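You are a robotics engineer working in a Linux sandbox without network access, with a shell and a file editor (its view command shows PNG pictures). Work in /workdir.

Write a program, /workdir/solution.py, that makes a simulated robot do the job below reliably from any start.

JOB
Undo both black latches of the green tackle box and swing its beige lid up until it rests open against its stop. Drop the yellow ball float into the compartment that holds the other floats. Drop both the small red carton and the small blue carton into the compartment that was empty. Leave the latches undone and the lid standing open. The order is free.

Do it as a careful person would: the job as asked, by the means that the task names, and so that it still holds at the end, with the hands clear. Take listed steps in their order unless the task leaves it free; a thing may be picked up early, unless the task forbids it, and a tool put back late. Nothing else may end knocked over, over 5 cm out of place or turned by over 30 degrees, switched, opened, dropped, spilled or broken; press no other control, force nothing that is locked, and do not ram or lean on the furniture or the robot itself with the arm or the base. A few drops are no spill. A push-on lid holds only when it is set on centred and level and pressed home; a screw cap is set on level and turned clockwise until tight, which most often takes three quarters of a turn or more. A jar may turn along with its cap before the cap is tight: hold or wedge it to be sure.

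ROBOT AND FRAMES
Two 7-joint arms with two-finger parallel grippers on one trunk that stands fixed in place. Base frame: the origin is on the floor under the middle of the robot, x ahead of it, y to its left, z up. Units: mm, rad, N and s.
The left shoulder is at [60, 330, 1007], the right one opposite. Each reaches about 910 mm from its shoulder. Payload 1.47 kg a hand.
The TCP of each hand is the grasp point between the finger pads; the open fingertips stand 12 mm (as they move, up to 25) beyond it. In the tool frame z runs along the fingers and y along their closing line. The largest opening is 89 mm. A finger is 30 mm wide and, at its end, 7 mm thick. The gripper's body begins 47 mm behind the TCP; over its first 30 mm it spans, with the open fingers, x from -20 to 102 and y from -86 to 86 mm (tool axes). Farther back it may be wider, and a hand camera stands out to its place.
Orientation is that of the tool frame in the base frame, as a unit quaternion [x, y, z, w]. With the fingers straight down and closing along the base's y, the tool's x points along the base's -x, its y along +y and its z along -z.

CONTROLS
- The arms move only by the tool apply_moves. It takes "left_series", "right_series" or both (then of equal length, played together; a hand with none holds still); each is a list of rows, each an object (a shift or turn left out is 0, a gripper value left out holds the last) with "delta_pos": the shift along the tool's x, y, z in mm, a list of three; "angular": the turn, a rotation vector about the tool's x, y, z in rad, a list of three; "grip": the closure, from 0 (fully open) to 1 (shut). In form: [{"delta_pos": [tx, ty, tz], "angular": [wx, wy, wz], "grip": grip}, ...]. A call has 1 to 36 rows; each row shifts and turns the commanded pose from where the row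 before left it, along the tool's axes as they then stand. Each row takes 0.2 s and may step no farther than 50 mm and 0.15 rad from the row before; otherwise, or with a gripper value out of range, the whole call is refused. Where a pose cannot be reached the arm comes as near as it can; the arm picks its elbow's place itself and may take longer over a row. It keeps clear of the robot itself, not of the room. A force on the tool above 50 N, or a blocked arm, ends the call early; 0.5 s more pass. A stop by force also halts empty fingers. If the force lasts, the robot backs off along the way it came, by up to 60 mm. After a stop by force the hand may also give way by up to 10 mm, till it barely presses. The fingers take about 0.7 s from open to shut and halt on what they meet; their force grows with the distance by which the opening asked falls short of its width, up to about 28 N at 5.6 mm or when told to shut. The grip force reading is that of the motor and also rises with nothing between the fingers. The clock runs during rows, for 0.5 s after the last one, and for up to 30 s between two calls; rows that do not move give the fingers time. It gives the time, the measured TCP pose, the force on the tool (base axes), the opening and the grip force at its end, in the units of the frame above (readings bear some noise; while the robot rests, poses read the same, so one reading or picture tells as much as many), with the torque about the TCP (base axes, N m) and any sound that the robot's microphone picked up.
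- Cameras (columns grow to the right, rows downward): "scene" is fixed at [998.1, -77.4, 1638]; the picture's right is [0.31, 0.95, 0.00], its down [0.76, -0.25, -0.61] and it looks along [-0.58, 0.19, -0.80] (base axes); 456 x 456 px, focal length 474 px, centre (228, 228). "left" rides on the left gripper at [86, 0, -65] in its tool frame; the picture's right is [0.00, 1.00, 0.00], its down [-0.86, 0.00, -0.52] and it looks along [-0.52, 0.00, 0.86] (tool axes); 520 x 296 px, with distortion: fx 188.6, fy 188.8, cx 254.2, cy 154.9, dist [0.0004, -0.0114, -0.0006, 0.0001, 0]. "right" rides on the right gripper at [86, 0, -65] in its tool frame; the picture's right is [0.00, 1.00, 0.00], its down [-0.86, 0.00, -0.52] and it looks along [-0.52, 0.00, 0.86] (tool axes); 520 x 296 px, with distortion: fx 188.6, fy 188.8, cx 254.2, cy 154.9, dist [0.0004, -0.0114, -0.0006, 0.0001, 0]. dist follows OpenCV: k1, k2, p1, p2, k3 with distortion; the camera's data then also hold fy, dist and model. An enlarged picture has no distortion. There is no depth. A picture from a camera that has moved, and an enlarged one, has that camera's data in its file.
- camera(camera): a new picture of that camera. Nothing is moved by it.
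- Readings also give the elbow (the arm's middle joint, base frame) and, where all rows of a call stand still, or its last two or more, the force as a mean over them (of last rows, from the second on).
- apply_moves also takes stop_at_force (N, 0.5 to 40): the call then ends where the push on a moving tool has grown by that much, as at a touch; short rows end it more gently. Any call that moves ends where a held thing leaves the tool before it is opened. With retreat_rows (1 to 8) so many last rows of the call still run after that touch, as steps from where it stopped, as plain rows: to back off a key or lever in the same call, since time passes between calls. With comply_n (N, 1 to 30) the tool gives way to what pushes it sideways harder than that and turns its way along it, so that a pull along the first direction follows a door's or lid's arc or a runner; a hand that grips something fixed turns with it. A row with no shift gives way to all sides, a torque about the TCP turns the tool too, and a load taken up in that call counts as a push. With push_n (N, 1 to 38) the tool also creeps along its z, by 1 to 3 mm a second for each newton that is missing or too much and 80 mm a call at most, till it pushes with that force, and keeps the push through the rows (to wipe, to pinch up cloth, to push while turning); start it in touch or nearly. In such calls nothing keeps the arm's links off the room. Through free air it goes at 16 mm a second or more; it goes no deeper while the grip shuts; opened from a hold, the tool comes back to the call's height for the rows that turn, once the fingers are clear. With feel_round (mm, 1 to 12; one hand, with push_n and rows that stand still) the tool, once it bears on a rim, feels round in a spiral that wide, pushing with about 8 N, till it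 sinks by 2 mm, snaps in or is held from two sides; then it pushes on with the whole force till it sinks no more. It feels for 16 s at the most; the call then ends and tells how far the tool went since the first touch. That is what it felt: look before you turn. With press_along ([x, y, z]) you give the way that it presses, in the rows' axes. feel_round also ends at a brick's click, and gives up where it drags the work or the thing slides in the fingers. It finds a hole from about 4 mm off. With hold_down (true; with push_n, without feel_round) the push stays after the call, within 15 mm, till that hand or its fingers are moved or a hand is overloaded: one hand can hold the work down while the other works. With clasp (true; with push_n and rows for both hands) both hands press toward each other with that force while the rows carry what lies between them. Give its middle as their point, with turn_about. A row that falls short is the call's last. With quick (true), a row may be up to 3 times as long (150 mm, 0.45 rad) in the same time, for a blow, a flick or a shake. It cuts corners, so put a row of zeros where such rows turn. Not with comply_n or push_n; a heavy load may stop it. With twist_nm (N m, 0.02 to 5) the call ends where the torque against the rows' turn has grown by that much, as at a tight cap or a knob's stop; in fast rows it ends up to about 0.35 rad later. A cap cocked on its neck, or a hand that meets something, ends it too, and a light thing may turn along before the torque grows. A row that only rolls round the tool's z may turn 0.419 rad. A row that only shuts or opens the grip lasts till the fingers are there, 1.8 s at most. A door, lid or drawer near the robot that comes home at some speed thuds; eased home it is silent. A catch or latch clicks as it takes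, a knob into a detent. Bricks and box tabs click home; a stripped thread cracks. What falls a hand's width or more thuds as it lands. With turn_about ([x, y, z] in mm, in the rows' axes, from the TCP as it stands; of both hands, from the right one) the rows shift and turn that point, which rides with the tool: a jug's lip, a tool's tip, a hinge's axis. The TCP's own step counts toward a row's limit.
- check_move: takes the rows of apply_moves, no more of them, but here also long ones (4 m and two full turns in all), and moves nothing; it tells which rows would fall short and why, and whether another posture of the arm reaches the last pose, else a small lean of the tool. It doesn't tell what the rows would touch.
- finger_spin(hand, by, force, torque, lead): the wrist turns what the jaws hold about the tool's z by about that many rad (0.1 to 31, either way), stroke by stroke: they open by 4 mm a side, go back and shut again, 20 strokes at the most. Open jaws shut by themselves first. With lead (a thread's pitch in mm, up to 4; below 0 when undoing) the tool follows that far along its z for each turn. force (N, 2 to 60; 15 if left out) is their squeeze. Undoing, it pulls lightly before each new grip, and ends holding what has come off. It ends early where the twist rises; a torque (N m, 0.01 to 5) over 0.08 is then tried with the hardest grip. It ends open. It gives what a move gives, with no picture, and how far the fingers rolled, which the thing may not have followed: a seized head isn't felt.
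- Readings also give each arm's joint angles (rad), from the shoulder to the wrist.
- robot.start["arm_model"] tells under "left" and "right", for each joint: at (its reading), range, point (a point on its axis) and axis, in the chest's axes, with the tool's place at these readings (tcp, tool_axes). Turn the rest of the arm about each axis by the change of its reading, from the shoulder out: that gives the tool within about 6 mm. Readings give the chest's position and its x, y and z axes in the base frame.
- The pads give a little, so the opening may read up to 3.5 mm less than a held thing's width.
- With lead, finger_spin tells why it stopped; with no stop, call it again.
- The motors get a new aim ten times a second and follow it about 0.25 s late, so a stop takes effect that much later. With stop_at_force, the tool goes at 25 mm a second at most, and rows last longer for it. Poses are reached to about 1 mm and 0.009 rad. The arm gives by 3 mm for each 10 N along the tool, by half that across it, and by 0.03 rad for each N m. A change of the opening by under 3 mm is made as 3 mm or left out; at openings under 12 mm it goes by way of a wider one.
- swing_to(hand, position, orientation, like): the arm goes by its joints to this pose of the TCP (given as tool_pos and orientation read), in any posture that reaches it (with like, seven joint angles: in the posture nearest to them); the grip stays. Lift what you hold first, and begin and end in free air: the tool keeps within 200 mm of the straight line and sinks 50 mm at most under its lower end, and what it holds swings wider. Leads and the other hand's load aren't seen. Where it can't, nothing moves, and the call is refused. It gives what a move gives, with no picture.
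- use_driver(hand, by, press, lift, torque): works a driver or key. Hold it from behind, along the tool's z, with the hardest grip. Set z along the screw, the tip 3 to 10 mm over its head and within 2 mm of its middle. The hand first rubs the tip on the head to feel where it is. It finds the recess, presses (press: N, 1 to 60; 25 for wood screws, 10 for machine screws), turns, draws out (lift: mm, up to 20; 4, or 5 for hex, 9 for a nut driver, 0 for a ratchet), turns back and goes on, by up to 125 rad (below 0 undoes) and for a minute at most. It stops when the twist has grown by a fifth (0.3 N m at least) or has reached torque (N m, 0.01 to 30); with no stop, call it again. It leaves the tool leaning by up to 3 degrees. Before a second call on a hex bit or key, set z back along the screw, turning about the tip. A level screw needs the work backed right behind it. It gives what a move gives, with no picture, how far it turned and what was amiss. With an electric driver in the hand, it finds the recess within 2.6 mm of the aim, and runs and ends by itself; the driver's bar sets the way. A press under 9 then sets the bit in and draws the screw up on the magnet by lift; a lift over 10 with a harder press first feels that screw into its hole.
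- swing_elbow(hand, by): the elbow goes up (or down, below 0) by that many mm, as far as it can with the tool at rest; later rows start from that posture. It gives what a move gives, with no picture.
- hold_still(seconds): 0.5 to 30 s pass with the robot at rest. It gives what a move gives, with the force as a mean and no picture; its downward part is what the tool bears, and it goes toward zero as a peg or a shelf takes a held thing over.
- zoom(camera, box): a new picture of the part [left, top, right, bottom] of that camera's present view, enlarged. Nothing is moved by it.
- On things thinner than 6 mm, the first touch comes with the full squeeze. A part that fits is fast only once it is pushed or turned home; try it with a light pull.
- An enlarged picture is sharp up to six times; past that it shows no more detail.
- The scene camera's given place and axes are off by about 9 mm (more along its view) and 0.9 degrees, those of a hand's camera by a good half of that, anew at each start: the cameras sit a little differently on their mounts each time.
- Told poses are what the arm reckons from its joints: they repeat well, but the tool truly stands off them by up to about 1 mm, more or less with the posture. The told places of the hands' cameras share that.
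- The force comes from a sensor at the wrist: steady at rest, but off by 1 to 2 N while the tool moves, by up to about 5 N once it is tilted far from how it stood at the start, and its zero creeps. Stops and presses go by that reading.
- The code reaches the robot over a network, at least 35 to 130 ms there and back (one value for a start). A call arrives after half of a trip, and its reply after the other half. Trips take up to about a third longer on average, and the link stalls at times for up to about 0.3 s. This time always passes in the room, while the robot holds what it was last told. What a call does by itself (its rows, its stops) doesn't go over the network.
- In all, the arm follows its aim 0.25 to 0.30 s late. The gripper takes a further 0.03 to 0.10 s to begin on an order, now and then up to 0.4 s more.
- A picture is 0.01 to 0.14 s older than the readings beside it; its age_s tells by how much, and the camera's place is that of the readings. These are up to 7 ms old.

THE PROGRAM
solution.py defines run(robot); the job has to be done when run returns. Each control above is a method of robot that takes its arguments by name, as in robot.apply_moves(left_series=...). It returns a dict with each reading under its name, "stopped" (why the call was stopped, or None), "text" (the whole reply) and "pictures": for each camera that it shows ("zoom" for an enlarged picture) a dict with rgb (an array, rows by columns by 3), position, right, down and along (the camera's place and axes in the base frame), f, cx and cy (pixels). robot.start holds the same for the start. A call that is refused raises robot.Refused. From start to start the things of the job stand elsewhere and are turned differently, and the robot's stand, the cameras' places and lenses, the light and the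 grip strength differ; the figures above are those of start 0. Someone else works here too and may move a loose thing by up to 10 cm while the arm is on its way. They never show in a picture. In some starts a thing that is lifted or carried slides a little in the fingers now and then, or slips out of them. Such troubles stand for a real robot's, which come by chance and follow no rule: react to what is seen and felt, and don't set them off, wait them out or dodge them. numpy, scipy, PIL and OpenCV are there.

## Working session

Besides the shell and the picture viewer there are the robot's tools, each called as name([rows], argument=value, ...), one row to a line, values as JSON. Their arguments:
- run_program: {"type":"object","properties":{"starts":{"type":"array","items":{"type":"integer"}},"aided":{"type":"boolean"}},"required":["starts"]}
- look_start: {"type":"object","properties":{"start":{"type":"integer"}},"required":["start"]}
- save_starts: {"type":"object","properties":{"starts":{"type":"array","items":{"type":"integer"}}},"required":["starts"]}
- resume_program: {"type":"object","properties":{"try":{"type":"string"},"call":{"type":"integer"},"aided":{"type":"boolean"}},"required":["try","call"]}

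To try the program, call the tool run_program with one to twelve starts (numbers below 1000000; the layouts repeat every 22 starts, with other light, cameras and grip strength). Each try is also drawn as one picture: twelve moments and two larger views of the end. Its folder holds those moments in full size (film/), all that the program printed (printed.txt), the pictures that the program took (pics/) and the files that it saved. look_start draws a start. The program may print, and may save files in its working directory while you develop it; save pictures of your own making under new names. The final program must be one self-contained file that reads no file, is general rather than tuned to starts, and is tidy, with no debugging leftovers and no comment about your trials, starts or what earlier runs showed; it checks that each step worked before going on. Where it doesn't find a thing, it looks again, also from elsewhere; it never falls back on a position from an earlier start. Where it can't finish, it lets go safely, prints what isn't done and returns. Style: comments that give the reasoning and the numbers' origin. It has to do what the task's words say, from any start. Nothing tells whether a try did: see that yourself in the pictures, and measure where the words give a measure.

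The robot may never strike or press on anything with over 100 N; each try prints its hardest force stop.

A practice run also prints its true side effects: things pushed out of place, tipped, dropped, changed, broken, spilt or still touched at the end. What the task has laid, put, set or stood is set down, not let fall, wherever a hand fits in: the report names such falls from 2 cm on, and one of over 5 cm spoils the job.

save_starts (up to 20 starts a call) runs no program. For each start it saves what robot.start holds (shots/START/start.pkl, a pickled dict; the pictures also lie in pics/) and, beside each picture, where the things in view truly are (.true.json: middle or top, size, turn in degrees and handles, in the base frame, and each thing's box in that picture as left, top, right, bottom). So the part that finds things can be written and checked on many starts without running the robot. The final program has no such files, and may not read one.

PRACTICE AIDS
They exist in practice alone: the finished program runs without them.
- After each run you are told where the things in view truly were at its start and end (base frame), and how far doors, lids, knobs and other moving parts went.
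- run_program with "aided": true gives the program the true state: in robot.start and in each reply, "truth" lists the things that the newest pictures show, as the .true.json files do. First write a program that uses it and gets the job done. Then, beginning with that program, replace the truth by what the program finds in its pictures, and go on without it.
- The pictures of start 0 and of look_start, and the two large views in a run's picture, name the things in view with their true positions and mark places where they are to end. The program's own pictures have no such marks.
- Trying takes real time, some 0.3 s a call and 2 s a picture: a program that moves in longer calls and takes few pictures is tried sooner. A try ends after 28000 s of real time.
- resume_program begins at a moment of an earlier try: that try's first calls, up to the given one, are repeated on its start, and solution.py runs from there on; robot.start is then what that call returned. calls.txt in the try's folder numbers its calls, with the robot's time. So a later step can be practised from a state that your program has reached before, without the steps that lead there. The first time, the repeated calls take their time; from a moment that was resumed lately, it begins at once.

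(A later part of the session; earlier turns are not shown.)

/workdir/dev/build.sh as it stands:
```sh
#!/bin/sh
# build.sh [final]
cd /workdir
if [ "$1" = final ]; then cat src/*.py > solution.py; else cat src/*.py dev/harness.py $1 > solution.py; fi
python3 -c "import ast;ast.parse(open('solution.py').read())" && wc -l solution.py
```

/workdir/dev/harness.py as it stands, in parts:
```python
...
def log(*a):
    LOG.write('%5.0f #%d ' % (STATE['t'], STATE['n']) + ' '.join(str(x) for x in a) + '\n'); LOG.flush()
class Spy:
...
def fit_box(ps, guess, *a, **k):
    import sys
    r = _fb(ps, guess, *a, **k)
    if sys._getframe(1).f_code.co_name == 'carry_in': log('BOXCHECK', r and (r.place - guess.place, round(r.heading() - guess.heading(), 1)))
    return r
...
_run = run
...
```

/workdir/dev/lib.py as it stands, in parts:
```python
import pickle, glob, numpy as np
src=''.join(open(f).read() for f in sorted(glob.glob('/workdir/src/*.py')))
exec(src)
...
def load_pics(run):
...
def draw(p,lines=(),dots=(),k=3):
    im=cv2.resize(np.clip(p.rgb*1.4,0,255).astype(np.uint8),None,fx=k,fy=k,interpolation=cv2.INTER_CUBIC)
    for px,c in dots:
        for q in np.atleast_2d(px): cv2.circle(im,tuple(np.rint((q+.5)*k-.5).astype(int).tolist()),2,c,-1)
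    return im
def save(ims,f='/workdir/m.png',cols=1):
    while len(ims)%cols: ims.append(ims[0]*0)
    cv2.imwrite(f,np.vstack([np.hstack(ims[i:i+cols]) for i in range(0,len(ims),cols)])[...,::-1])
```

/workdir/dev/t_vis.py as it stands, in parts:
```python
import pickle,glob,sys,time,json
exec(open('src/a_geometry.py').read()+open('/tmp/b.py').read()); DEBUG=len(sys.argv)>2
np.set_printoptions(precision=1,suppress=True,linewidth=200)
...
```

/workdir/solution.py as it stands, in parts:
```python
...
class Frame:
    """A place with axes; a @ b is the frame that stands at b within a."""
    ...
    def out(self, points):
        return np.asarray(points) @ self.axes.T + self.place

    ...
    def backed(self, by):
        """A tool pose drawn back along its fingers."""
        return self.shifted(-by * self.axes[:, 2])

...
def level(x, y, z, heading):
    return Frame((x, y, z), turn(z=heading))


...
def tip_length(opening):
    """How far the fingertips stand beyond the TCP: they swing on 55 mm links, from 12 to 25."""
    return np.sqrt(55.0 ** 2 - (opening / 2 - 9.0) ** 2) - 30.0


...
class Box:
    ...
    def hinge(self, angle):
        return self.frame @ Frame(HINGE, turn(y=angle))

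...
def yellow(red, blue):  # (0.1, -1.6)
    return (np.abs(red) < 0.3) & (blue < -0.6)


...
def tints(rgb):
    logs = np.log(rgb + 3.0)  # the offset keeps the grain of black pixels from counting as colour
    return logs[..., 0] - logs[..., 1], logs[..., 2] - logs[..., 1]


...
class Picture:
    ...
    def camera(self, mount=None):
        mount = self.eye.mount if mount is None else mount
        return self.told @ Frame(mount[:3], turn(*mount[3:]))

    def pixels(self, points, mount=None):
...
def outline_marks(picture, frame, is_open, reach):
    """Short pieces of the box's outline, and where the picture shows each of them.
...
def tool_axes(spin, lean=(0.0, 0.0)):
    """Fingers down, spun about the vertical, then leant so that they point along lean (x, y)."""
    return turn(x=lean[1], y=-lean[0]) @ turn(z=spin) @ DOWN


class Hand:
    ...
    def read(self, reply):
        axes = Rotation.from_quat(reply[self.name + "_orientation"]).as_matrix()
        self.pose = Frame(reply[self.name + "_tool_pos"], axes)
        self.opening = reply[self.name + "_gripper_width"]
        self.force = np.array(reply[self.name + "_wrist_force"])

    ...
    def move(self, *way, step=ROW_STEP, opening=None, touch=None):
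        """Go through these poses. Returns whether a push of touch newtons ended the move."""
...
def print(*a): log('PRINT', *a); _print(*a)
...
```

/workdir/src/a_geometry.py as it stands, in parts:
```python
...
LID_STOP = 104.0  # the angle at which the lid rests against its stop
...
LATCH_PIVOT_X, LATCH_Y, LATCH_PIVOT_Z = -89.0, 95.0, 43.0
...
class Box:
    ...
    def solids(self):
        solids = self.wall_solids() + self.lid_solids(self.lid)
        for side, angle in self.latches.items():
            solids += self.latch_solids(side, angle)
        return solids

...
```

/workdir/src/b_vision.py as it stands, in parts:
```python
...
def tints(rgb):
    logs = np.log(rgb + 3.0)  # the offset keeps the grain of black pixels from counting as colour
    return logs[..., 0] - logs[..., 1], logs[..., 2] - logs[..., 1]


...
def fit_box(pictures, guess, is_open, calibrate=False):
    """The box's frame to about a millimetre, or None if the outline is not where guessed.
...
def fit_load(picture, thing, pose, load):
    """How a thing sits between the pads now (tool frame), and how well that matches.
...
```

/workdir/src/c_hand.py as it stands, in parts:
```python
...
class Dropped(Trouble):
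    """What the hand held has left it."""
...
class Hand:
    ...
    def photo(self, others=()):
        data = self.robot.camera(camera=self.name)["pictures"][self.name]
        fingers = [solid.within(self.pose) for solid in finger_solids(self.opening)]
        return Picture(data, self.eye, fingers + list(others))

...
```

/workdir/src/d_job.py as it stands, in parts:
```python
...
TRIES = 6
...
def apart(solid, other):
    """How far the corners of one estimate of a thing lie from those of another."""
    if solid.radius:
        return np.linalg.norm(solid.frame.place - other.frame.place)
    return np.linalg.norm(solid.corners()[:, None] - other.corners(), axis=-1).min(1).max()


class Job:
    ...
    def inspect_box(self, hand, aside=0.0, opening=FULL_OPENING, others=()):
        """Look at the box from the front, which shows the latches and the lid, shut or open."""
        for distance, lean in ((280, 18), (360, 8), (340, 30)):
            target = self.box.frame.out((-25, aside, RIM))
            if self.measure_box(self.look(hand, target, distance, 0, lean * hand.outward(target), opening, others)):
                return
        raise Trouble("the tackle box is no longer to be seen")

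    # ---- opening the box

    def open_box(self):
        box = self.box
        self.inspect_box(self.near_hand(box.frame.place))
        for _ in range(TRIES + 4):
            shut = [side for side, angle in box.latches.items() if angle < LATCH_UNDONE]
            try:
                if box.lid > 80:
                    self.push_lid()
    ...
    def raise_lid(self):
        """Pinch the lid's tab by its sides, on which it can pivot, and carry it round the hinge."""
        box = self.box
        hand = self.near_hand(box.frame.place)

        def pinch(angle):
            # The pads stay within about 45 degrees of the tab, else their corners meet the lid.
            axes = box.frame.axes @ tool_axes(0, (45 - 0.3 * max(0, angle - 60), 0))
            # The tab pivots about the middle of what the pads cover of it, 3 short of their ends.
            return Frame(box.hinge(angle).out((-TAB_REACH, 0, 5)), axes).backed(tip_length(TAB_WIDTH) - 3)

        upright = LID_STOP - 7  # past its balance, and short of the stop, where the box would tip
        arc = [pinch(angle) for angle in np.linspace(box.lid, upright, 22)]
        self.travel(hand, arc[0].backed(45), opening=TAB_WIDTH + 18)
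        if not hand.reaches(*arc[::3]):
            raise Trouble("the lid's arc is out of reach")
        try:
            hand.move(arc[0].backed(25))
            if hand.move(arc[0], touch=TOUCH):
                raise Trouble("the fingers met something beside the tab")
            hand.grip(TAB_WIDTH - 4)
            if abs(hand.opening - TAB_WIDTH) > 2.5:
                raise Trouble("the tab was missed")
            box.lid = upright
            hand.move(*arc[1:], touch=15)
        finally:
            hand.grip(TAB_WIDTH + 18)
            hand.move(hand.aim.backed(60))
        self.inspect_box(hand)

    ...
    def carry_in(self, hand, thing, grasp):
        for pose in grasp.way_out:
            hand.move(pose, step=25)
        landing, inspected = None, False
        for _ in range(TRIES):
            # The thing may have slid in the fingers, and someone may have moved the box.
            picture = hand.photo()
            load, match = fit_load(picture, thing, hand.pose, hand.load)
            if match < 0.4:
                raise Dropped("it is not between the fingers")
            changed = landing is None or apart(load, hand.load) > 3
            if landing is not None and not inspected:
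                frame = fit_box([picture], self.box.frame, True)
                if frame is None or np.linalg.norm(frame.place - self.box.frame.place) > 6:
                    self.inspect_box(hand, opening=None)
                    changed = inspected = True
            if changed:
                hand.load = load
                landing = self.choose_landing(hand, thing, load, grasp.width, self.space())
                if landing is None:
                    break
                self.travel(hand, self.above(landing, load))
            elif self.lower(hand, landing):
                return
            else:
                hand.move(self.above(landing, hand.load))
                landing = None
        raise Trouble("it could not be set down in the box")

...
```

```bash
cd /workdir && grep -v "  mv\|  seen" runs/020_start0/log.txt | cut -c1-200; sed -n '/>> raise_lid/,/>> read_bays/p' runs/020_start0/log.txt | grep " mv" | cut -c1-160;  sed -n '/>> pick/,/LOCATED/p' runs/020_start0/log.txt | grep " mv" | cut -c1-130
```

```text
   35 #22 CAL True [645.  50. 770.] [651.3  48.7 759.5] [array([-0.3,  0.7, -5.4,  0. ,  0.2,  0.1]), array([-6.6,  0.1,  2.6, -0.4,  0.4,  0.3])]
   51 #27 BOX True [650.8  47.9 759.5] 0.1 lid 0.0 latch [10, 10] | true [-0.0, -0.0, -0.0] hinge err [ 0.8 -2.  -0.5]
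   51 #27 >> undo_latch
   66 #37 BOX True [654.2  49.5 759.5] 0.0 lid 0.0 latch [10, 10] | true [-0.0, -0.0, -0.0] hinge err [ 1.2 -2.5 -0.5]
   66 #37 >> pull_latch
   80 #47 BOX True [654.9  50.3 759.5] -0.0 lid 0.0 latch [75, 10] | true [-0.0, 80.0, -0.0] hinge err [ 0.9 -1.7 -0.5]
   90 #53 BOX True [653.8  50.  759.5] 0.1 lid 0.0 latch [75, 10] | true [-0.0, 80.0, 0.0] hinge err [ 0.8 -1.9 -0.5]
   90 #53 >> undo_latch
  105 #61 BOX True [656.9  49.1 759.5] 0.2 lid 0.0 latch [80, 20] | true [-0.0, 80.0, -0.0] hinge err [ 1.9 -1.6 -0.5]
  105 #61 >> pull_latch
  118 #71 BOX True [656.5  47.4 759.5] -0.1 lid 0.0 latch [80, 75] | true [-0.0, 80.0, 80.0] hinge err [ 1.5 -1.9 -0.5]
  127 #77 BOX True [656.7  47.3 759.5] -0.2 lid 0.0 latch [80, 80] | true [-0.0, 80.0, 80.0] hinge err [ 1.7 -1.9 -0.5]
  127 #77 >> raise_lid
  158 #91 BOX True [670.5  44.1 759.5] 0.3 lid 96.0 latch [80, 80] | true [94.4, 80.0, 80.0] hinge err [ 1.5 -1.4 -0.5]
  158 #91 >> push_lid
  167 #98 BOX True [671.4  43.7 759.5] 0.3 lid 100.0 latch [75, 80] | true [104.0, 80.0, 80.0] hinge err [ 1.4 -1.9 -0.5]
  167 #98 >> read_bays
  168 #101 BAY -102.0 0.000 []
  168 #101 BAY 0.0 0.332 ['err [-3.2 -4.1 -0.5] yaw 0 tilt 0', 'err [-1.1 -1.4 -0.5] yaw 0 tilt 0', 'err [-3.7 -3.9 -0.5] yaw 0 tilt 0']
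  168 #101 BAY 102.0 0.081 []
  168 #101 >> stow
  176 #106 LOCATED yellow float [ 656.4 -148.5  774.5] 0.95 err [ 0.4 -1.5 -0.5] yaw 0 tilt 0 bay None
  176 #108 LANDING (array([44. , 28. , 32.2]), array([ 24. ,   0.1, -89.7]))
  176 #108 GRASP right [ 656.4 -148.5  789.1] [  0.   0. -90.] 30.0 48 1
  176 #108 >> pick
  183 #111 PRE 0.96 1.8 err [-0.6  0.  -0.5] yaw 0 tilt 0
  188 #114 >> put
  189 #116 LOAD 0.88 [ 1.6  0.  -1.2] apart 2.0 err [1.3 2.1 0.4] yaw 0 tilt 2
  189 #117 LANDING (array([44. , 28. , 35.9]), array([ 20.4,  12.1, -89.8]))
  194 #120 LOAD 0.91 [ 2.1  0.  -2.1] apart 3.0 err [1.5 3.5 3.8] yaw 0 tilt 26
  194 #120 BOXCHECK None
  197 #123 BOX True [672.   45.1 759.5] 0.5 lid 105.0 latch [80, 80] | true [104.0, 80.0, 80.0] hinge err [ 2.  -0.1 -0.5]
  197 #124 LANDING (array([44. , 28. , 32.9]), array([ 15.9,  -0.3, -89.5]))
  204 #127 LOAD 0.92 [-0.5  0.  -0.5] apart 0.7 err [1.6 3.9 1.5] yaw 0 tilt 28
  204 #127 >> lower
  208 #128 >> release
  232 #144 LOCATED yellow float [723.8  65.  778.5] 0.75 err [ 0.8 -4.  -0.5] yaw 0 tilt 0 bay 0.0
  232 #144 >> stow
  239 #149 LOCATED blue carton [ 540.1 -208.3  769.5] 0.95 err [ 1.1 -2.3 -0.5] yaw -2 tilt 0 bay None
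  239 #151 LANDING (array([  36. , -110. ,   20.5]), array([ 16. ,   0.1, -89.5]))
  239 #151 GRASP right [ 540.1 -208.3  787.2] [   0.     0.  -146.7] 36.0 54 1
  239 #151 >> pick
  248 #154 PRE 0.96 4.3 err [ 0.5  1.2 -0.5] yaw -0 tilt 0
  254 #157 >> put
  255 #159 LOAD 0.93 [-1.6  0.   1.2] apart 2.3 err [-0.4  0.2 -1.5] yaw 2 tilt 0
  255 #160 LANDING (array([  36. , -110. ,   19.7]), array([ 16. ,   0.5, -89.4]))
  262 #163 LOAD 0.94 [-0.4  0.   4. ] apart 4.1 err [-0.3 -1.1 -2.4] yaw 1 tilt 16
  262 #163 BOXCHECK None
  266 #166 BOX True [672.   44.4 759.5] 0.4 lid 105.0 latch [80, 80] | true [104.0, 80.0, 80.0] hinge err [ 2.  -1.  -0.5]
  266 #167 LANDING (array([  40. , -114. ,   19.7]), array([ 16. ,   0.3, -89.6]))
  273 #170 LOAD 0.83 [-0.1  0.   4. ] apart 4.0 err [-0.1 -1.3 -2.7] yaw 1 tilt 16
  273 #171 LANDING (array([  40. , -114. ,   21.9]), array([ 14.7,   6.6, -89.6]))
  278 #174 LOAD 0.94 [-0.2  0.  -0.8] apart 1.3 err [ 0.3 -0.9 -2.8] yaw 0 tilt 16
  278 #174 >> lower
  282 #175 >> release
  288 #180 LOCATED blue carton [715.2 -71.2 773.5] 0.92 err [ 1.2 -2.2 -0.5] yaw 2 tilt 0 bay -102.0
  288 #180 >> stow
  295 #185 LOCATED red carton [652.6 327.5 769.5] 0.94 err [ 0.6 -2.5 -0.5] yaw -0 tilt 0 bay None
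  295 #187 LANDING (array([ -20., -106.,   15.]), array([ 0. ,  0. , 60.4]))
  295 #187 GRASP left [652.6 327.5 787.2] [  0.    0.  126.9] 36.0 54 1
  295 #187 >> pick
  300 #190 PRE 0.96 2.4 err [ 1.9 -0.6 -0.5] yaw 0 tilt 0
  305 #193 >> put
  306 #195 LOAD 0.91 [-1.1  0.   0.4] apart 1.4 err [ 0.1 -1.1 -0.7] yaw 0 tilt 0
  306 #196 LANDING (array([ -20., -110.,   15.]), array([ 0.3, -0.8, 90.4]))
  310 #199 LOAD 0.89 [ 0.9  0.  -0.1] apart 1.0 err [-0.5 -1.7 -0.6] yaw 1 tilt 1
  310 #199 BOXCHECK None
  314 #202 BOX True [671.5  43.9 759.5] 0.1 lid 100.0 latch [70, 80] | true [104.0, 80.0, 80.0] hinge err [ 1.5 -2.  -0.5]
  314 #203 LANDING (array([ -20., -114.,   15.]), array([ 0.3, -1.3, 90.1]))
  318 #206 LOAD 0.90 [-0.2  0.  -0. ] apart 0.4 err [-0.8 -1.2 -0.6] yaw 0 tilt 1
  318 #206 >> lower
  322 #207 >> release
  328 #212 LOCATED red carton [653.1 -72.8 773.5] 0.87 err [ 1.1 -3.8 -0.5] yaw 1 tilt 0 bay -102.0
  328 #212 >> review
  331 #215 BOX True [671.   44.  759.5] 0.3 lid 102.0 latch [75, 80] | true [104.0, 80.0, 80.0] hinge err [ 1.  -1.6 -0.5]
  338 #222 PRINT all done
  130 #79   mv r 9 [399.8, -329.7, 1107.7] F [0.2, 0.5, 0.2] w 88.7 0.0 
  134 #81   mv l 12 [514.4, 49.2, 870.9] F [-0.2, 0.0, 0.0] w 77.7 0.1 
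  136 #83   mv l 1 [528.4, 48.2, 856.4] F [-0.1, 0.2, 0.0] w 77.7 0.0 
  138 #84   mv l 1 [546.6, 48.2, 839.0] F [-0.1, 0.3, -0.1] w 77.7 0.1 
  139 #85   mv l 1 [546.9, 48.2, 839.2] F [0.6, 2.2, 0.4] w 60.0 16.6 
  153 #86   mv l 21 [761.7, 46.2, 1018.4] F [-0.5, 0.4, -4.9] w 60.0 17.7 
  155 #87   mv l 1 [761.5, 46.0, 1017.9] F [0.0, 0.2, -0.1] w 78.9 0.1 
  156 #88   mv l 2 [728.1, 46.6, 1068.4] F [-0.1, 0.6, -0.1] w 78.9 0.0 
  158 #90   mv l 4 [568.6, 74.6, 1007.0] F [0.1, 0.0, 0.0] w 88.7 0.0 
  160 #93   mv l 4 [714.4, 43.7, 976.1] F [-0.1, 0.0, -0.4] w 0.0 22.9 
  163 #94   mv l 2 [768.9, 44.1, 972.2] F [-2.2, 1.1, 0.5] w 0.0 22.2 
  165 #95   mv l 7 [715.1, 43.9, 976.9] F [0.1, 0.5, 0.0] w 0.0 22.8 
  167 #97   mv l 4 [581.7, 70.4, 1006.5] F [0.5, 0.2, -0.1] w 88.7 0.0 
  183 #110   mv r 12 [656.2, -148.9, 848.9] F [0.2, 0.0, 0.0] w 48.7 0.0 
  184 #112   mv r 1 [655.4, -147.3, 834.3] F [-0.1, 0.1, -0.3] w 48.7 0.1 
  186 #113   mv r 2 [654.5, -148.1, 788.9] F [0.2, 0.0, 0.1] w 48.7 0.0 
  188 #114   mv r 1 [654.6, -148.1, 788.8] F [0.1, 0.0, 0.1] w 29.9 17.8 
  189 #115   mv r 4 [655.5, -147.6, 876.6] F [0.1, 0.0, -0.3] w 29.9 18.2 
  194 #119   mv r 5 [710.1, 64.5, 871.7] F [0.2, -0.5, 0.5] w 29.9 17.7 
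  197 #122   mv r 12 [585.0, 9.5, 1006.1] F [0.1, -0.4, -0.3] w 29.6 16.8 
  204 #126   mv r 13 [712.0, 68.5, 870.5] F [0.2, -0.2, 0.0] w 29.6 16.3 
  208 #128   mv r 2 [711.9, 68.0, 801.4] F [0.0, 0.0, 0.0] w 29.6 16.3 
  209 #129   mv r 1 [711.6, 68.2, 802.3] F [0.1, -0.1, 0.1] w 38.3 0.0 
  210 #130   mv r 3 [711.9, 68.0, 876.5] F [-0.2, -0.4, 0.1] w 38.3 0.0 
  214 #132   mv r 13 [674.4, 45.3, 930.4] F [0.0, 0.3, 0.6] w 88.7 0.1 
  219 #135   mv r 12 [401.5, -329.1, 1107.5] F [0.3, -0.1, 0.0] w 88.7 0.1 
  223 #137   mv l 10 [692.5, 83.9, 934.4] F [0.0, -0.1, -0.1] w 88.7 0.1 
  227 #140   mv l 11 [696.5, 80.2, 935.3] F [0.6, -0.1, 0.3] w 88.7 0.1 
  232 #143   mv l 13 [656.9, 94.9, 921.1] F [0.3, 0.0, 0.2] w 88.7 0.0 
  248 #153   mv r 19 [540.3, -209.9, 847.9] F [0.2, -0.2, 0.2] w 53.9 0.1 
  250 #155   mv r 1 [539.8, -205.0, 832.1] F [0.1, -0.1, 0.1] w 53.9 0.1 
  252 #156   mv r 2 [539.1, -206.0, 787.4] F [0.3, -0.1, 0.2] w 53.9 0.0 
  254 #157   mv r 1 [539.1, -205.9, 787.6] F [0.3, 0.1, 0.2] w 35.7 10.4 
  255 #158   mv r 4 [539.5, -205.0, 874.8] F [0.2, -0.2, -0.4] w 35.7 10.8 
  262 #162   mv r 10 [704.0, -65.2, 879.2] F [0.2, -0.3, -0.1] w 35.7 10.7 
  266 #165   mv r 13 [585.8, 11.7, 1006.6] F [0.1, 0.0, -0.3] w 35.7 10.0 
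  273 #169   mv r 13 [707.0, -69.3, 883.7] F [0.0, -0.2, -0.6] w 35.7 10.1 
  278 #173   mv r 1 [706.2, -71.6, 889.9] F [0.1, -0.2, -0.3] w 35.7 10.2 
  282 #175   mv r 2 [706.6, -72.2, 808.1] F [0.0, -0.2, -0.5] w 35.7 10.5 
  283 #176   mv r 1 [706.4, -71.8, 808.2] F [0.1, -0.1, 0.1] w 44.1 0.2 
  284 #177   mv r 3 [706.1, -71.2, 877.7] F [0.2, -0.1, -0.1] w 44.1 0.0 
  288 #179   mv r 13 [709.3, -73.3, 933.9] F [0.2, -0.2, 0.1] w 88.7 0.0 
  300 #189   mv l 14 [654.3, 327.7, 847.9] F [0.3, 0.1, 0.1] w 53.9 0.0 
  302 #191   mv l 1 [655.0, 328.7, 832.1] F [0.4, -0.2, -0.1] w 53.9 0.1 
  304 #192   mv l 2 [654.7, 329.5, 787.6] F [0.1, 0.2, 0.0] w 53.9 0.0 
  305 #193   mv l 1 [654.6, 329.5, 787.7] F [0.1, 0.0, 0.1] w 35.7 10.0 
  306 #194   mv l 4 [654.5, 329.1, 874.9] F [0.0, 0.2, -0.6] w 35.7 10.7 
  310 #198   mv l 9 [653.0, -67.0, 873.9] F [0.0, -0.1, -0.4] w 35.7 9.9 
  314 #201   mv l 14 [581.8, 70.4, 1007.0] F [0.2, 0.0, -0.3] w 35.7 9.9 
  318 #205   mv l 14 [651.8, -70.6, 874.9] F [0.0, -0.1, -0.8] w 35.7 10.4 
  322 #207   mv l 2 [651.9, -71.0, 793.0] F [0.0, 0.0, -0.2] w 35.7 10.1 
  323 #208   mv l 1 [652.0, -70.8, 793.1] F [0.2, 0.0, 0.0] w 44.1 0.0 
  324 #209   mv l 4 [652.1, -70.5, 869.3] F [0.4, 0.1, -0.7] w 44.1 0.0 
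  328 #211   mv l 13 [629.1, -53.8, 931.5] F [0.0, -0.2, -0.3] w 88.7 0.0 
```

View /workdir/runs/020_start0/film.png

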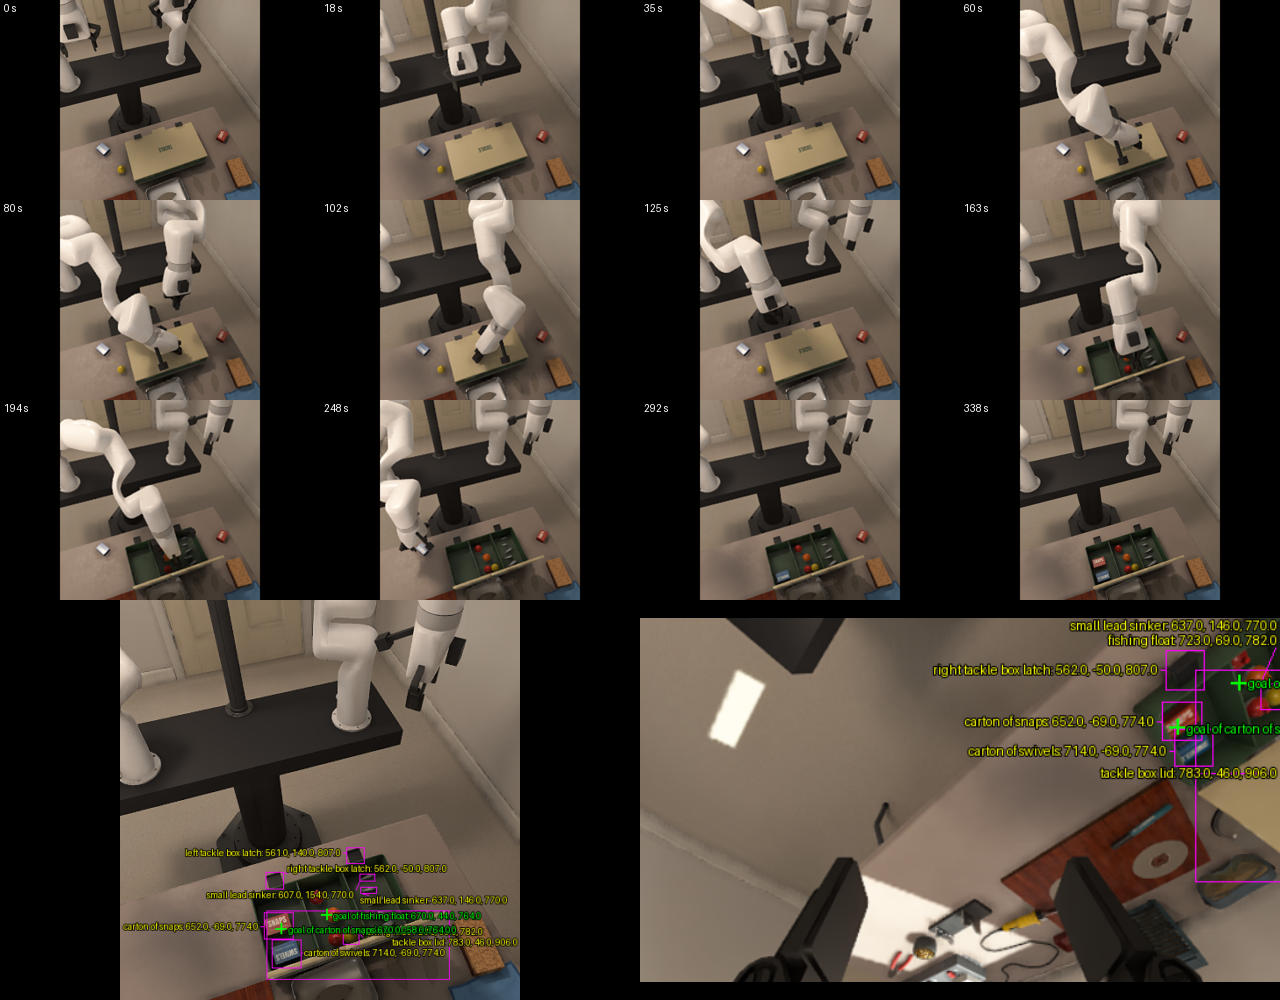

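```bash
cd /workdir && cat > /tmp/t.py <<'EOF'
exec(open('/workdir/dev/lib.py').read())
P={p.n:p for p in load_pics('020_start0')}
print(list(P))
ims=[]
for n in (120,163,199,133,138,212):
    p=P[n]
    if n in (133,138):
        im=draw(p,k=2)
        m=yellow(*tints(p.rgb)); c=cv2.findContours(cv2.resize(m.astype(np.uint8),None,fx=2,fy=2,interpolation=0),cv2.RETR_LIST,cv2.CHAIN_APPROX_NONE)[0]
        cv2.drawContours(im,c,-1,(0,255,255),1)
    else:
        m,found,nor,seen=outline_marks(p,p.box.frame,True,2); print(n,len(m),seen)
        im=draw(p,dots=[(p.pixels(p.box.frame.out(m)),(255,0,0)),(found,(0,255,255))],k=2)
    ims.append(im[:480,70:970])
save(ims,cols=2)
EOF
python3 /tmp/t.py
cat > dev/e_arc.py <<'EOF'

def run(robot):
    np.set_printoptions(precision=1, suppress=True, linewidth=200)
    class R:  pass
    h = Hand.__new__(Hand); h.robot, h.name, h.side, h.load = robot, 'left', 1, None
    h.read(robot.start); h.aim = h.pose
    box = Box(level(656.7, 47.3, 759.5, -0.2))
    def pinch(angle):
        axes = box.frame.axes @ tool_axes(0, (45 - 0.3 * max(0, angle - 60), 0))
        return Frame(box.hinge(angle).out((-TAB_REACH + DR(angle), 0, 5)), axes).backed(tip_length(TAB_WIDTH) - 3)
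    A = np.linspace(0, 97, 25)
    for i in range(0, 24, 3):
        h.move(*[pinch(a) for a in A[i + 1:i + 4]], touch=15)
        r = robot.camera(camera='scene'); T = {t['name']: t for t in r['truth']}
        print(round(A[i + 3]), h.force, T['tackle box lid']['now'], T['tackle box lid']['pivot'], T.get('tackle box', {}).get('tilt'))
DR = lambda a: 0
EOF
cat src/*.py dev/e_arc.py > solution.py
```

```text
[5, 8, 11, 16, 19, 22, 27, 37, 47, 53, 61, 71, 77, 91, 98, 101, 106, 111, 116, 120, 123, 127, 133, 138, 141, 144, 149, 154, 159, 163, 166, 170, 174, 180, 185, 190, 195, 199, 202, 206, 212, 215, 218]
120 4 4
163 3 7
199 5 12
212 25 27
```

View /workdir/m.png

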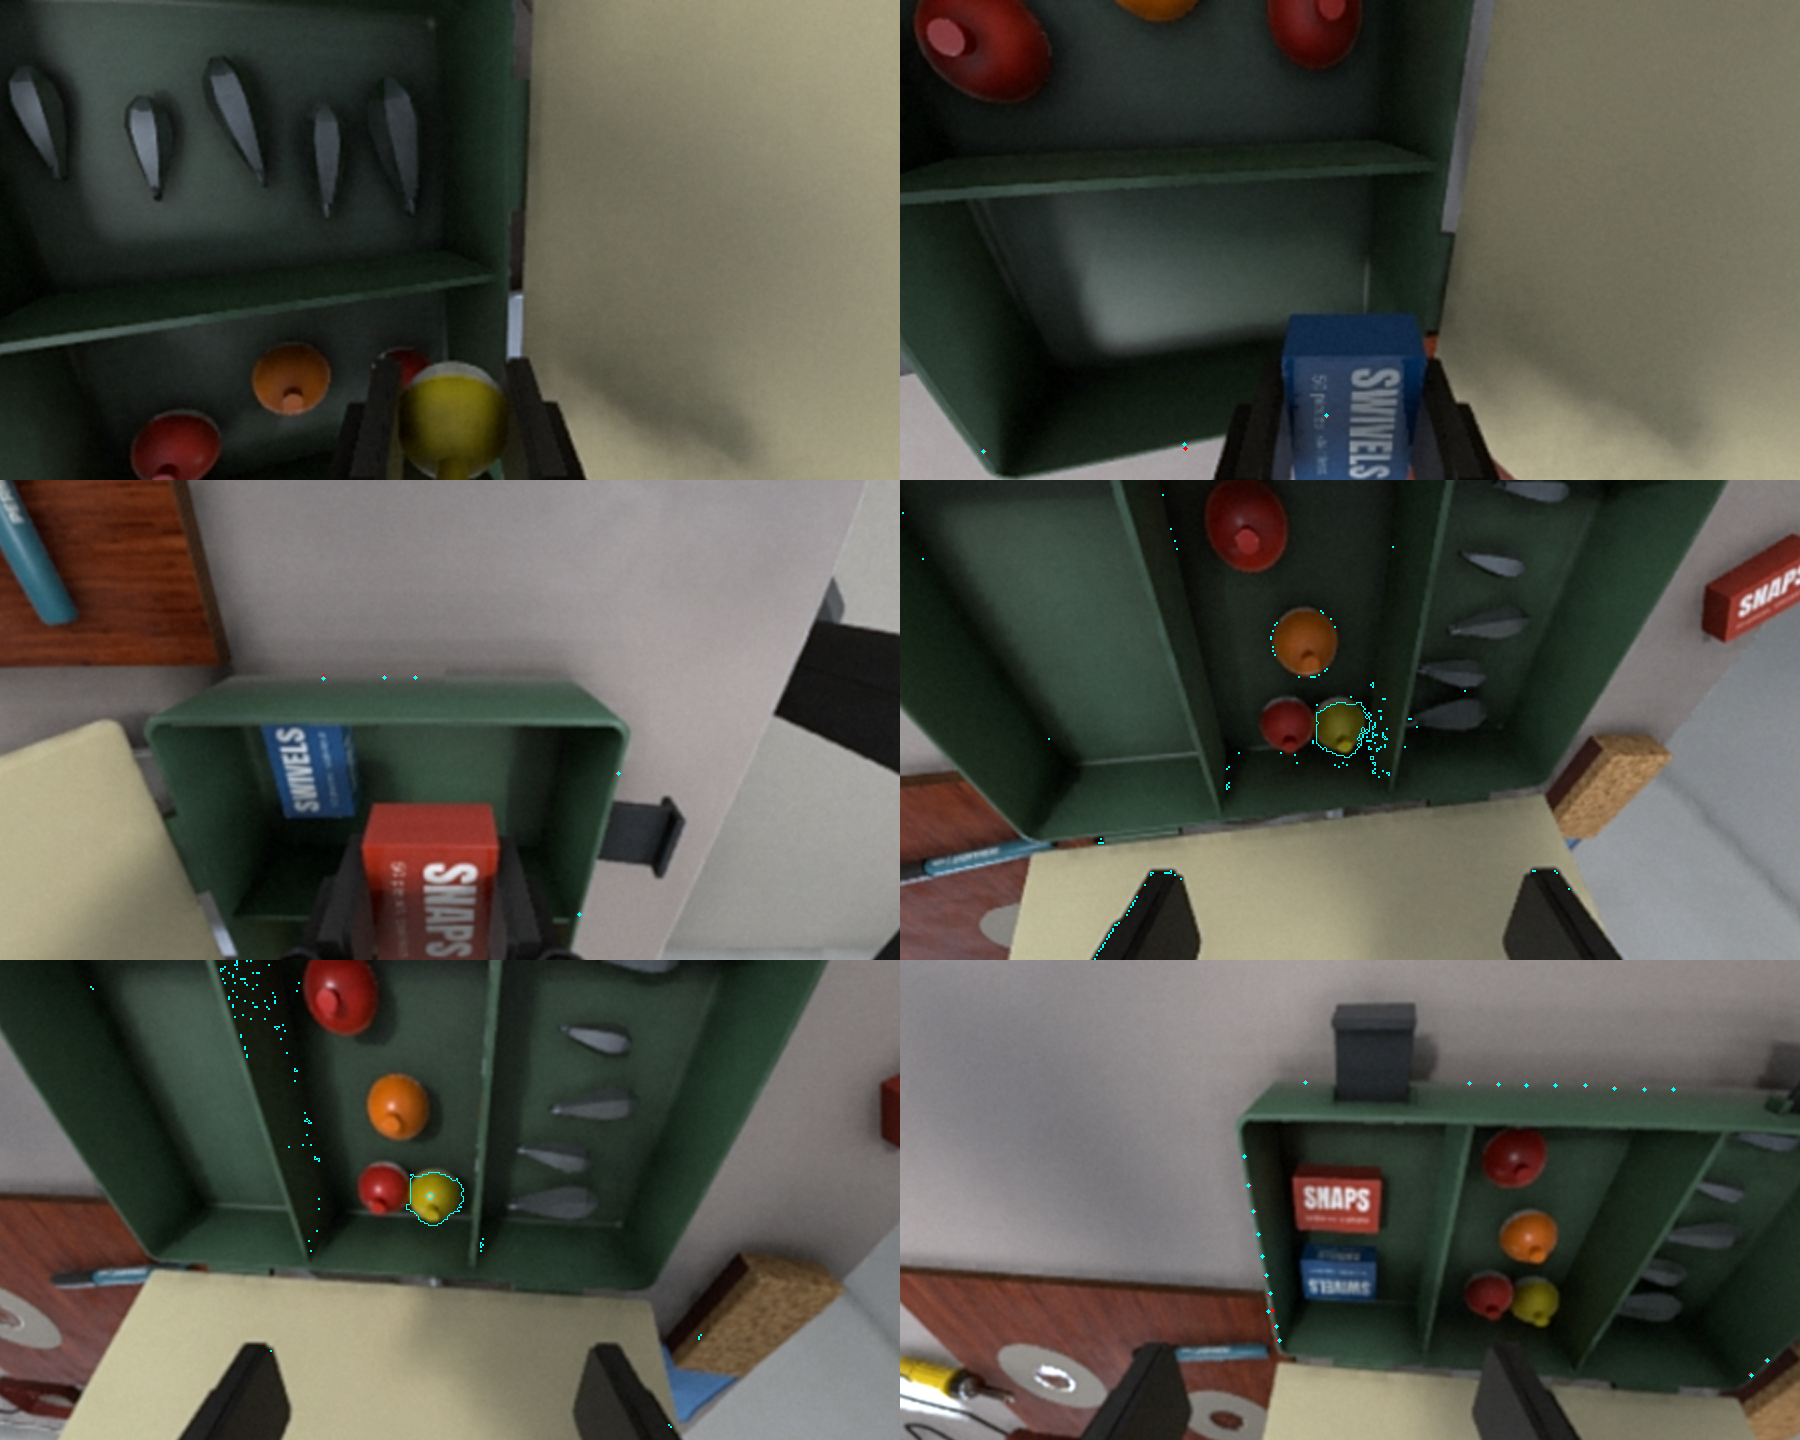

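resume_program(try="020_start0", call=85, aided=true)

```text
start 0: the program ran to its end; ended at 160 s after 16 calls; force stops 0; side effects: tackle box lid is still touched; tackle box lid does not stay where it was left; picture: runs/021_start0/film.png
truly, at the start (base frame, mm): left tackle box latch middle [561.0, 145.0, 823.0], turned to -0.0 degrees (shut 0.0, open 80.0); right tackle box latch middle [561.0, -45.0, 823.0], turned to -0.0 degrees (shut 0.0, open 80.0); tackle box lid middle [649.0, 50.0, 827.0], turned to -0.0 degrees (shut 0.0, open 104.0); fishing float middle [656.0, -147.0, 778.0], turned -161.0 degrees; carton of swivels middle [539.0, -206.0, 770.0], turned -145.0 degrees; carton of snaps middle [652.0, 330.0, 770.0], turned 127.0 degrees
truly, at the end (base frame, mm): left tackle box latch middle [556.0, 139.0, 806.0], turned to 80.0 degrees (shut 0.0, open 80.0); right tackle box latch middle [557.0, -51.0, 806.0], turned to 80.0 degrees (shut 0.0, open 80.0); tackle box lid middle [764.0, 46.0, 911.0], turned to 95.2 degrees (shut 0.0, open 104.0); fishing float middle [656.0, -147.0, 778.0], turned -161.0 degrees; tackle box float compartment top [665.0, 44.0, 765.0], turned -90.0 degrees; carton of swivels middle [539.0, -206.0, 770.0], turned -145.0 degrees; tackle box flasher compartment top [666.0, -58.0, 765.0], turned -90.0 degrees; carton of snaps middle [652.0, 330.0, 770.0], turned 127.0 degrees; fishing float middle [715.0, 38.0, 783.0], turned -169.0 degrees; fishing float middle [665.0, 50.0, 783.0], turned -91.0 degrees; tackle box middle [665.0, 45.0, 792.0], turned -90.0 degrees; steel dish middle [815.0, 0.0, 771.0], turned -87.0 degrees; pierced flasher leaf middle [816.0, 0.0, 765.0], turned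 -85.0 degrees; large lead sinker middle [723.0, 143.0, 775.0], turned -80.0 degrees; medium lead sinker middle [692.0, 139.0, 772.0], turned -95.0 degrees; rough flasher leaf middle [815.0, 134.0, 761.0], turned -70.0 degrees
truly, parts that move: left tackle box latch turns from 0 (shut) to 80 (open) degrees: -0 at the start, -0 to 80 on the way, 80 at the end; right tackle box latch turns from 0 (shut) to 80 (open) degrees: -0 at the start, -0 to 80 on the way, 80 at the end; tackle box lid turns from 0 (shut) to 104 (open) degrees: -0 at the start, -0 to 95.2 on the way, 95.2 at the end
12 [ 0.6  0.8 -1.8] 12.2 [741.0, 48.0, 822.0] 0
24 [ 0.3 -0.7 -0.9] 24.7 [741.0, 48.0, 822.0] 0
36 [ 0.2  0.2 -1.3] 37.0 [741.0, 48.0, 822.0] 0
48 [ 0.2  0.2 -1.8] 49.5 [740.0, 48.0, 822.0] 0
61 [ 1.3 -0.2 -4.5] 62.5 [738.0, 47.0, 822.0] 0
73 [ 0.4 -0.4 -5.3] 75.3 [736.0, 47.0, 822.0] 0
85 [-0.1 -0.3 -5.4] 88.5 [735.0, 46.0, 824.0] 1
97 [-0.8  0.3 -5.5] 95.2 [752.0, 46.0, 823.0] 0
```

```bash
cd /workdir && cat > dev/ed.py <<'EOF'
def sub(f, old, new, n=1):
    s=open(f).read(); assert s.count(old)==n, (f, old[:60], s.count(old)); open(f,'w').write(s.replace(old,new))
def between(f, a, b, new):
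    s=open(f).read(); i=s.index(a); j=s.index(b,i) if b else len(s); open(f,'w').write(s[:i]+new+s[j:])
A,B,C,D=['/workdir/src/'+x for x in ('a_geometry.py','b_vision.py','c_hand.py','d_job.py')]
H='/workdir/dev/harness.py'
EOF
python3 - <<'EOF'
exec(open('dev/ed.py').read())
sub(A,"TAB_REACH, TAB_WIDTH = 185.0, 60.0  # from the hinge to the outer half of the lid's tab; its width","TAB_REACH, TAB_WIDTH = 181.0, 60.0  # from the hinge to the middle of the lid's tab; its width")
sub(D,'''            # The tab pivots about the middle of what the pads cover of it, 3 short of their ends.
            return Frame(box.hinge(angle).out((-TAB_REACH, 0, 5)), axes).backed(tip_length(TAB_WIDTH) - 3)
''','''            # The arc shrinks by 2.5: too wide an arc would lift the light box and let it slide.
            reach = TAB_REACH - 2.5 * (angle - start) / 90
            return Frame(box.hinge(angle).out((-reach, 0, 5)), axes).backed(tip_length(TAB_WIDTH))
''')
sub(D,'''        upright = LID_STOP - 7  # past its balance, and short of the stop, where the box would tip
        arc = [pinch(angle) for angle in np.linspace(box.lid, upright, 22)]''','''        start, upright = box.lid, LID_STOP - 7  # past its balance, short of the stop, where the box would tip
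        arc = [pinch(angle) for angle in np.linspace(start, upright, 22)]''')
sub(D,'hand.move(*arc[1:], touch=15)','hand.move(*arc[1:], touch=25)')
between(D,'        landing, inspected = None, False','            if changed:','''        landing, inspected = None, False
        for _ in range(TRIES):
            # The thing may have slid in the fingers, and someone may have moved the box.
            load, match = fit_load(hand.photo(), thing, hand.pose, hand.load)
            if match < 0.4:
                raise Dropped("it is not between the fingers")
            changed = landing is None or apart(load, hand.load) > 5
            if not changed and not inspected and not self.box_in_place(hand):
                self.inspect_box(hand, opening=None)
                changed = inspected = True
''')
sub(D,'''    # ---- opening the box
''','''    def box_in_place(self, hand):
        """Whether the other hand, from its rest, still sees the open box where it was."""
        frame = fit_box([self.hands[-hand.side].photo(hand.solids())], self.box.frame, True)
        return frame is not None and np.linalg.norm(frame.place - self.box.frame.place) < 8  # 3 pixels

    # ---- opening the box
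''')
sub(B,'logs = np.log(rgb + 3.0)','logs = np.log(rgb + 7.0)')
sub(H,"== 'carry_in'","== 'box_in_place'")
sub(H,"def run(robot):\n    try: _run(Spy(robot))","def run(robot):\n    STATE['truth'] = robot.start.get('truth') or []\n    try: _run(Spy(robot))")
EOF
dev/build.sh
cat > dev/sum.py <<'EOF'
import sys,re,glob
for d in sorted(sum((glob.glob(f'/workdir/runs/{a}_*') for a in sys.argv[1:]),[])):
    L=open(d+'/log.txt').read().split('\n')
    g=lambda k:[l for l in L if k in l]
    box=[re.search(r'\[ *([\d.-]+) +([\d.-]+)',l).groups() for l in g('BOX True')]
    lid=[l for i,l in enumerate(L) if ' 21 [' in l and 'w 60' in l or ' 21 [' in l and 'w 59' in l]
    print('==',d.split('/')[-1],L[-2][:12],'box',box[:1],box[-1:],'pulls',len(g('>> pull_latch')),'raise',len(g('>> raise')),'push',len(g('>> push_lid')),'picks',len(g('>> pick')),'boxfalse',len(g('BOX False')),'chk',len(g('CHECK '))-len(g('BOXCHECK')),'bc None',len(g('BOXCHECK None')),'/',len(g('BOXCHECK')),[re.search(r'F \[.*?\]',l).group() for l in lid])
    print('    bays',[l.split()[4] for l in g(' BAY ')],'loc',[re.search(r'\] ([01]\.\d\d)',l).group(1) for l in g('LOCATED')],'load',[l.split()[3] for l in g(' LOAD ')])
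    for l in g('PRINT'):
        if 'all done' not in l: print('   ',l[:200])
    if g('Traceback'): print('\n'.join(L[-6:]))
EOF
```

```text
1534 solution.py
```

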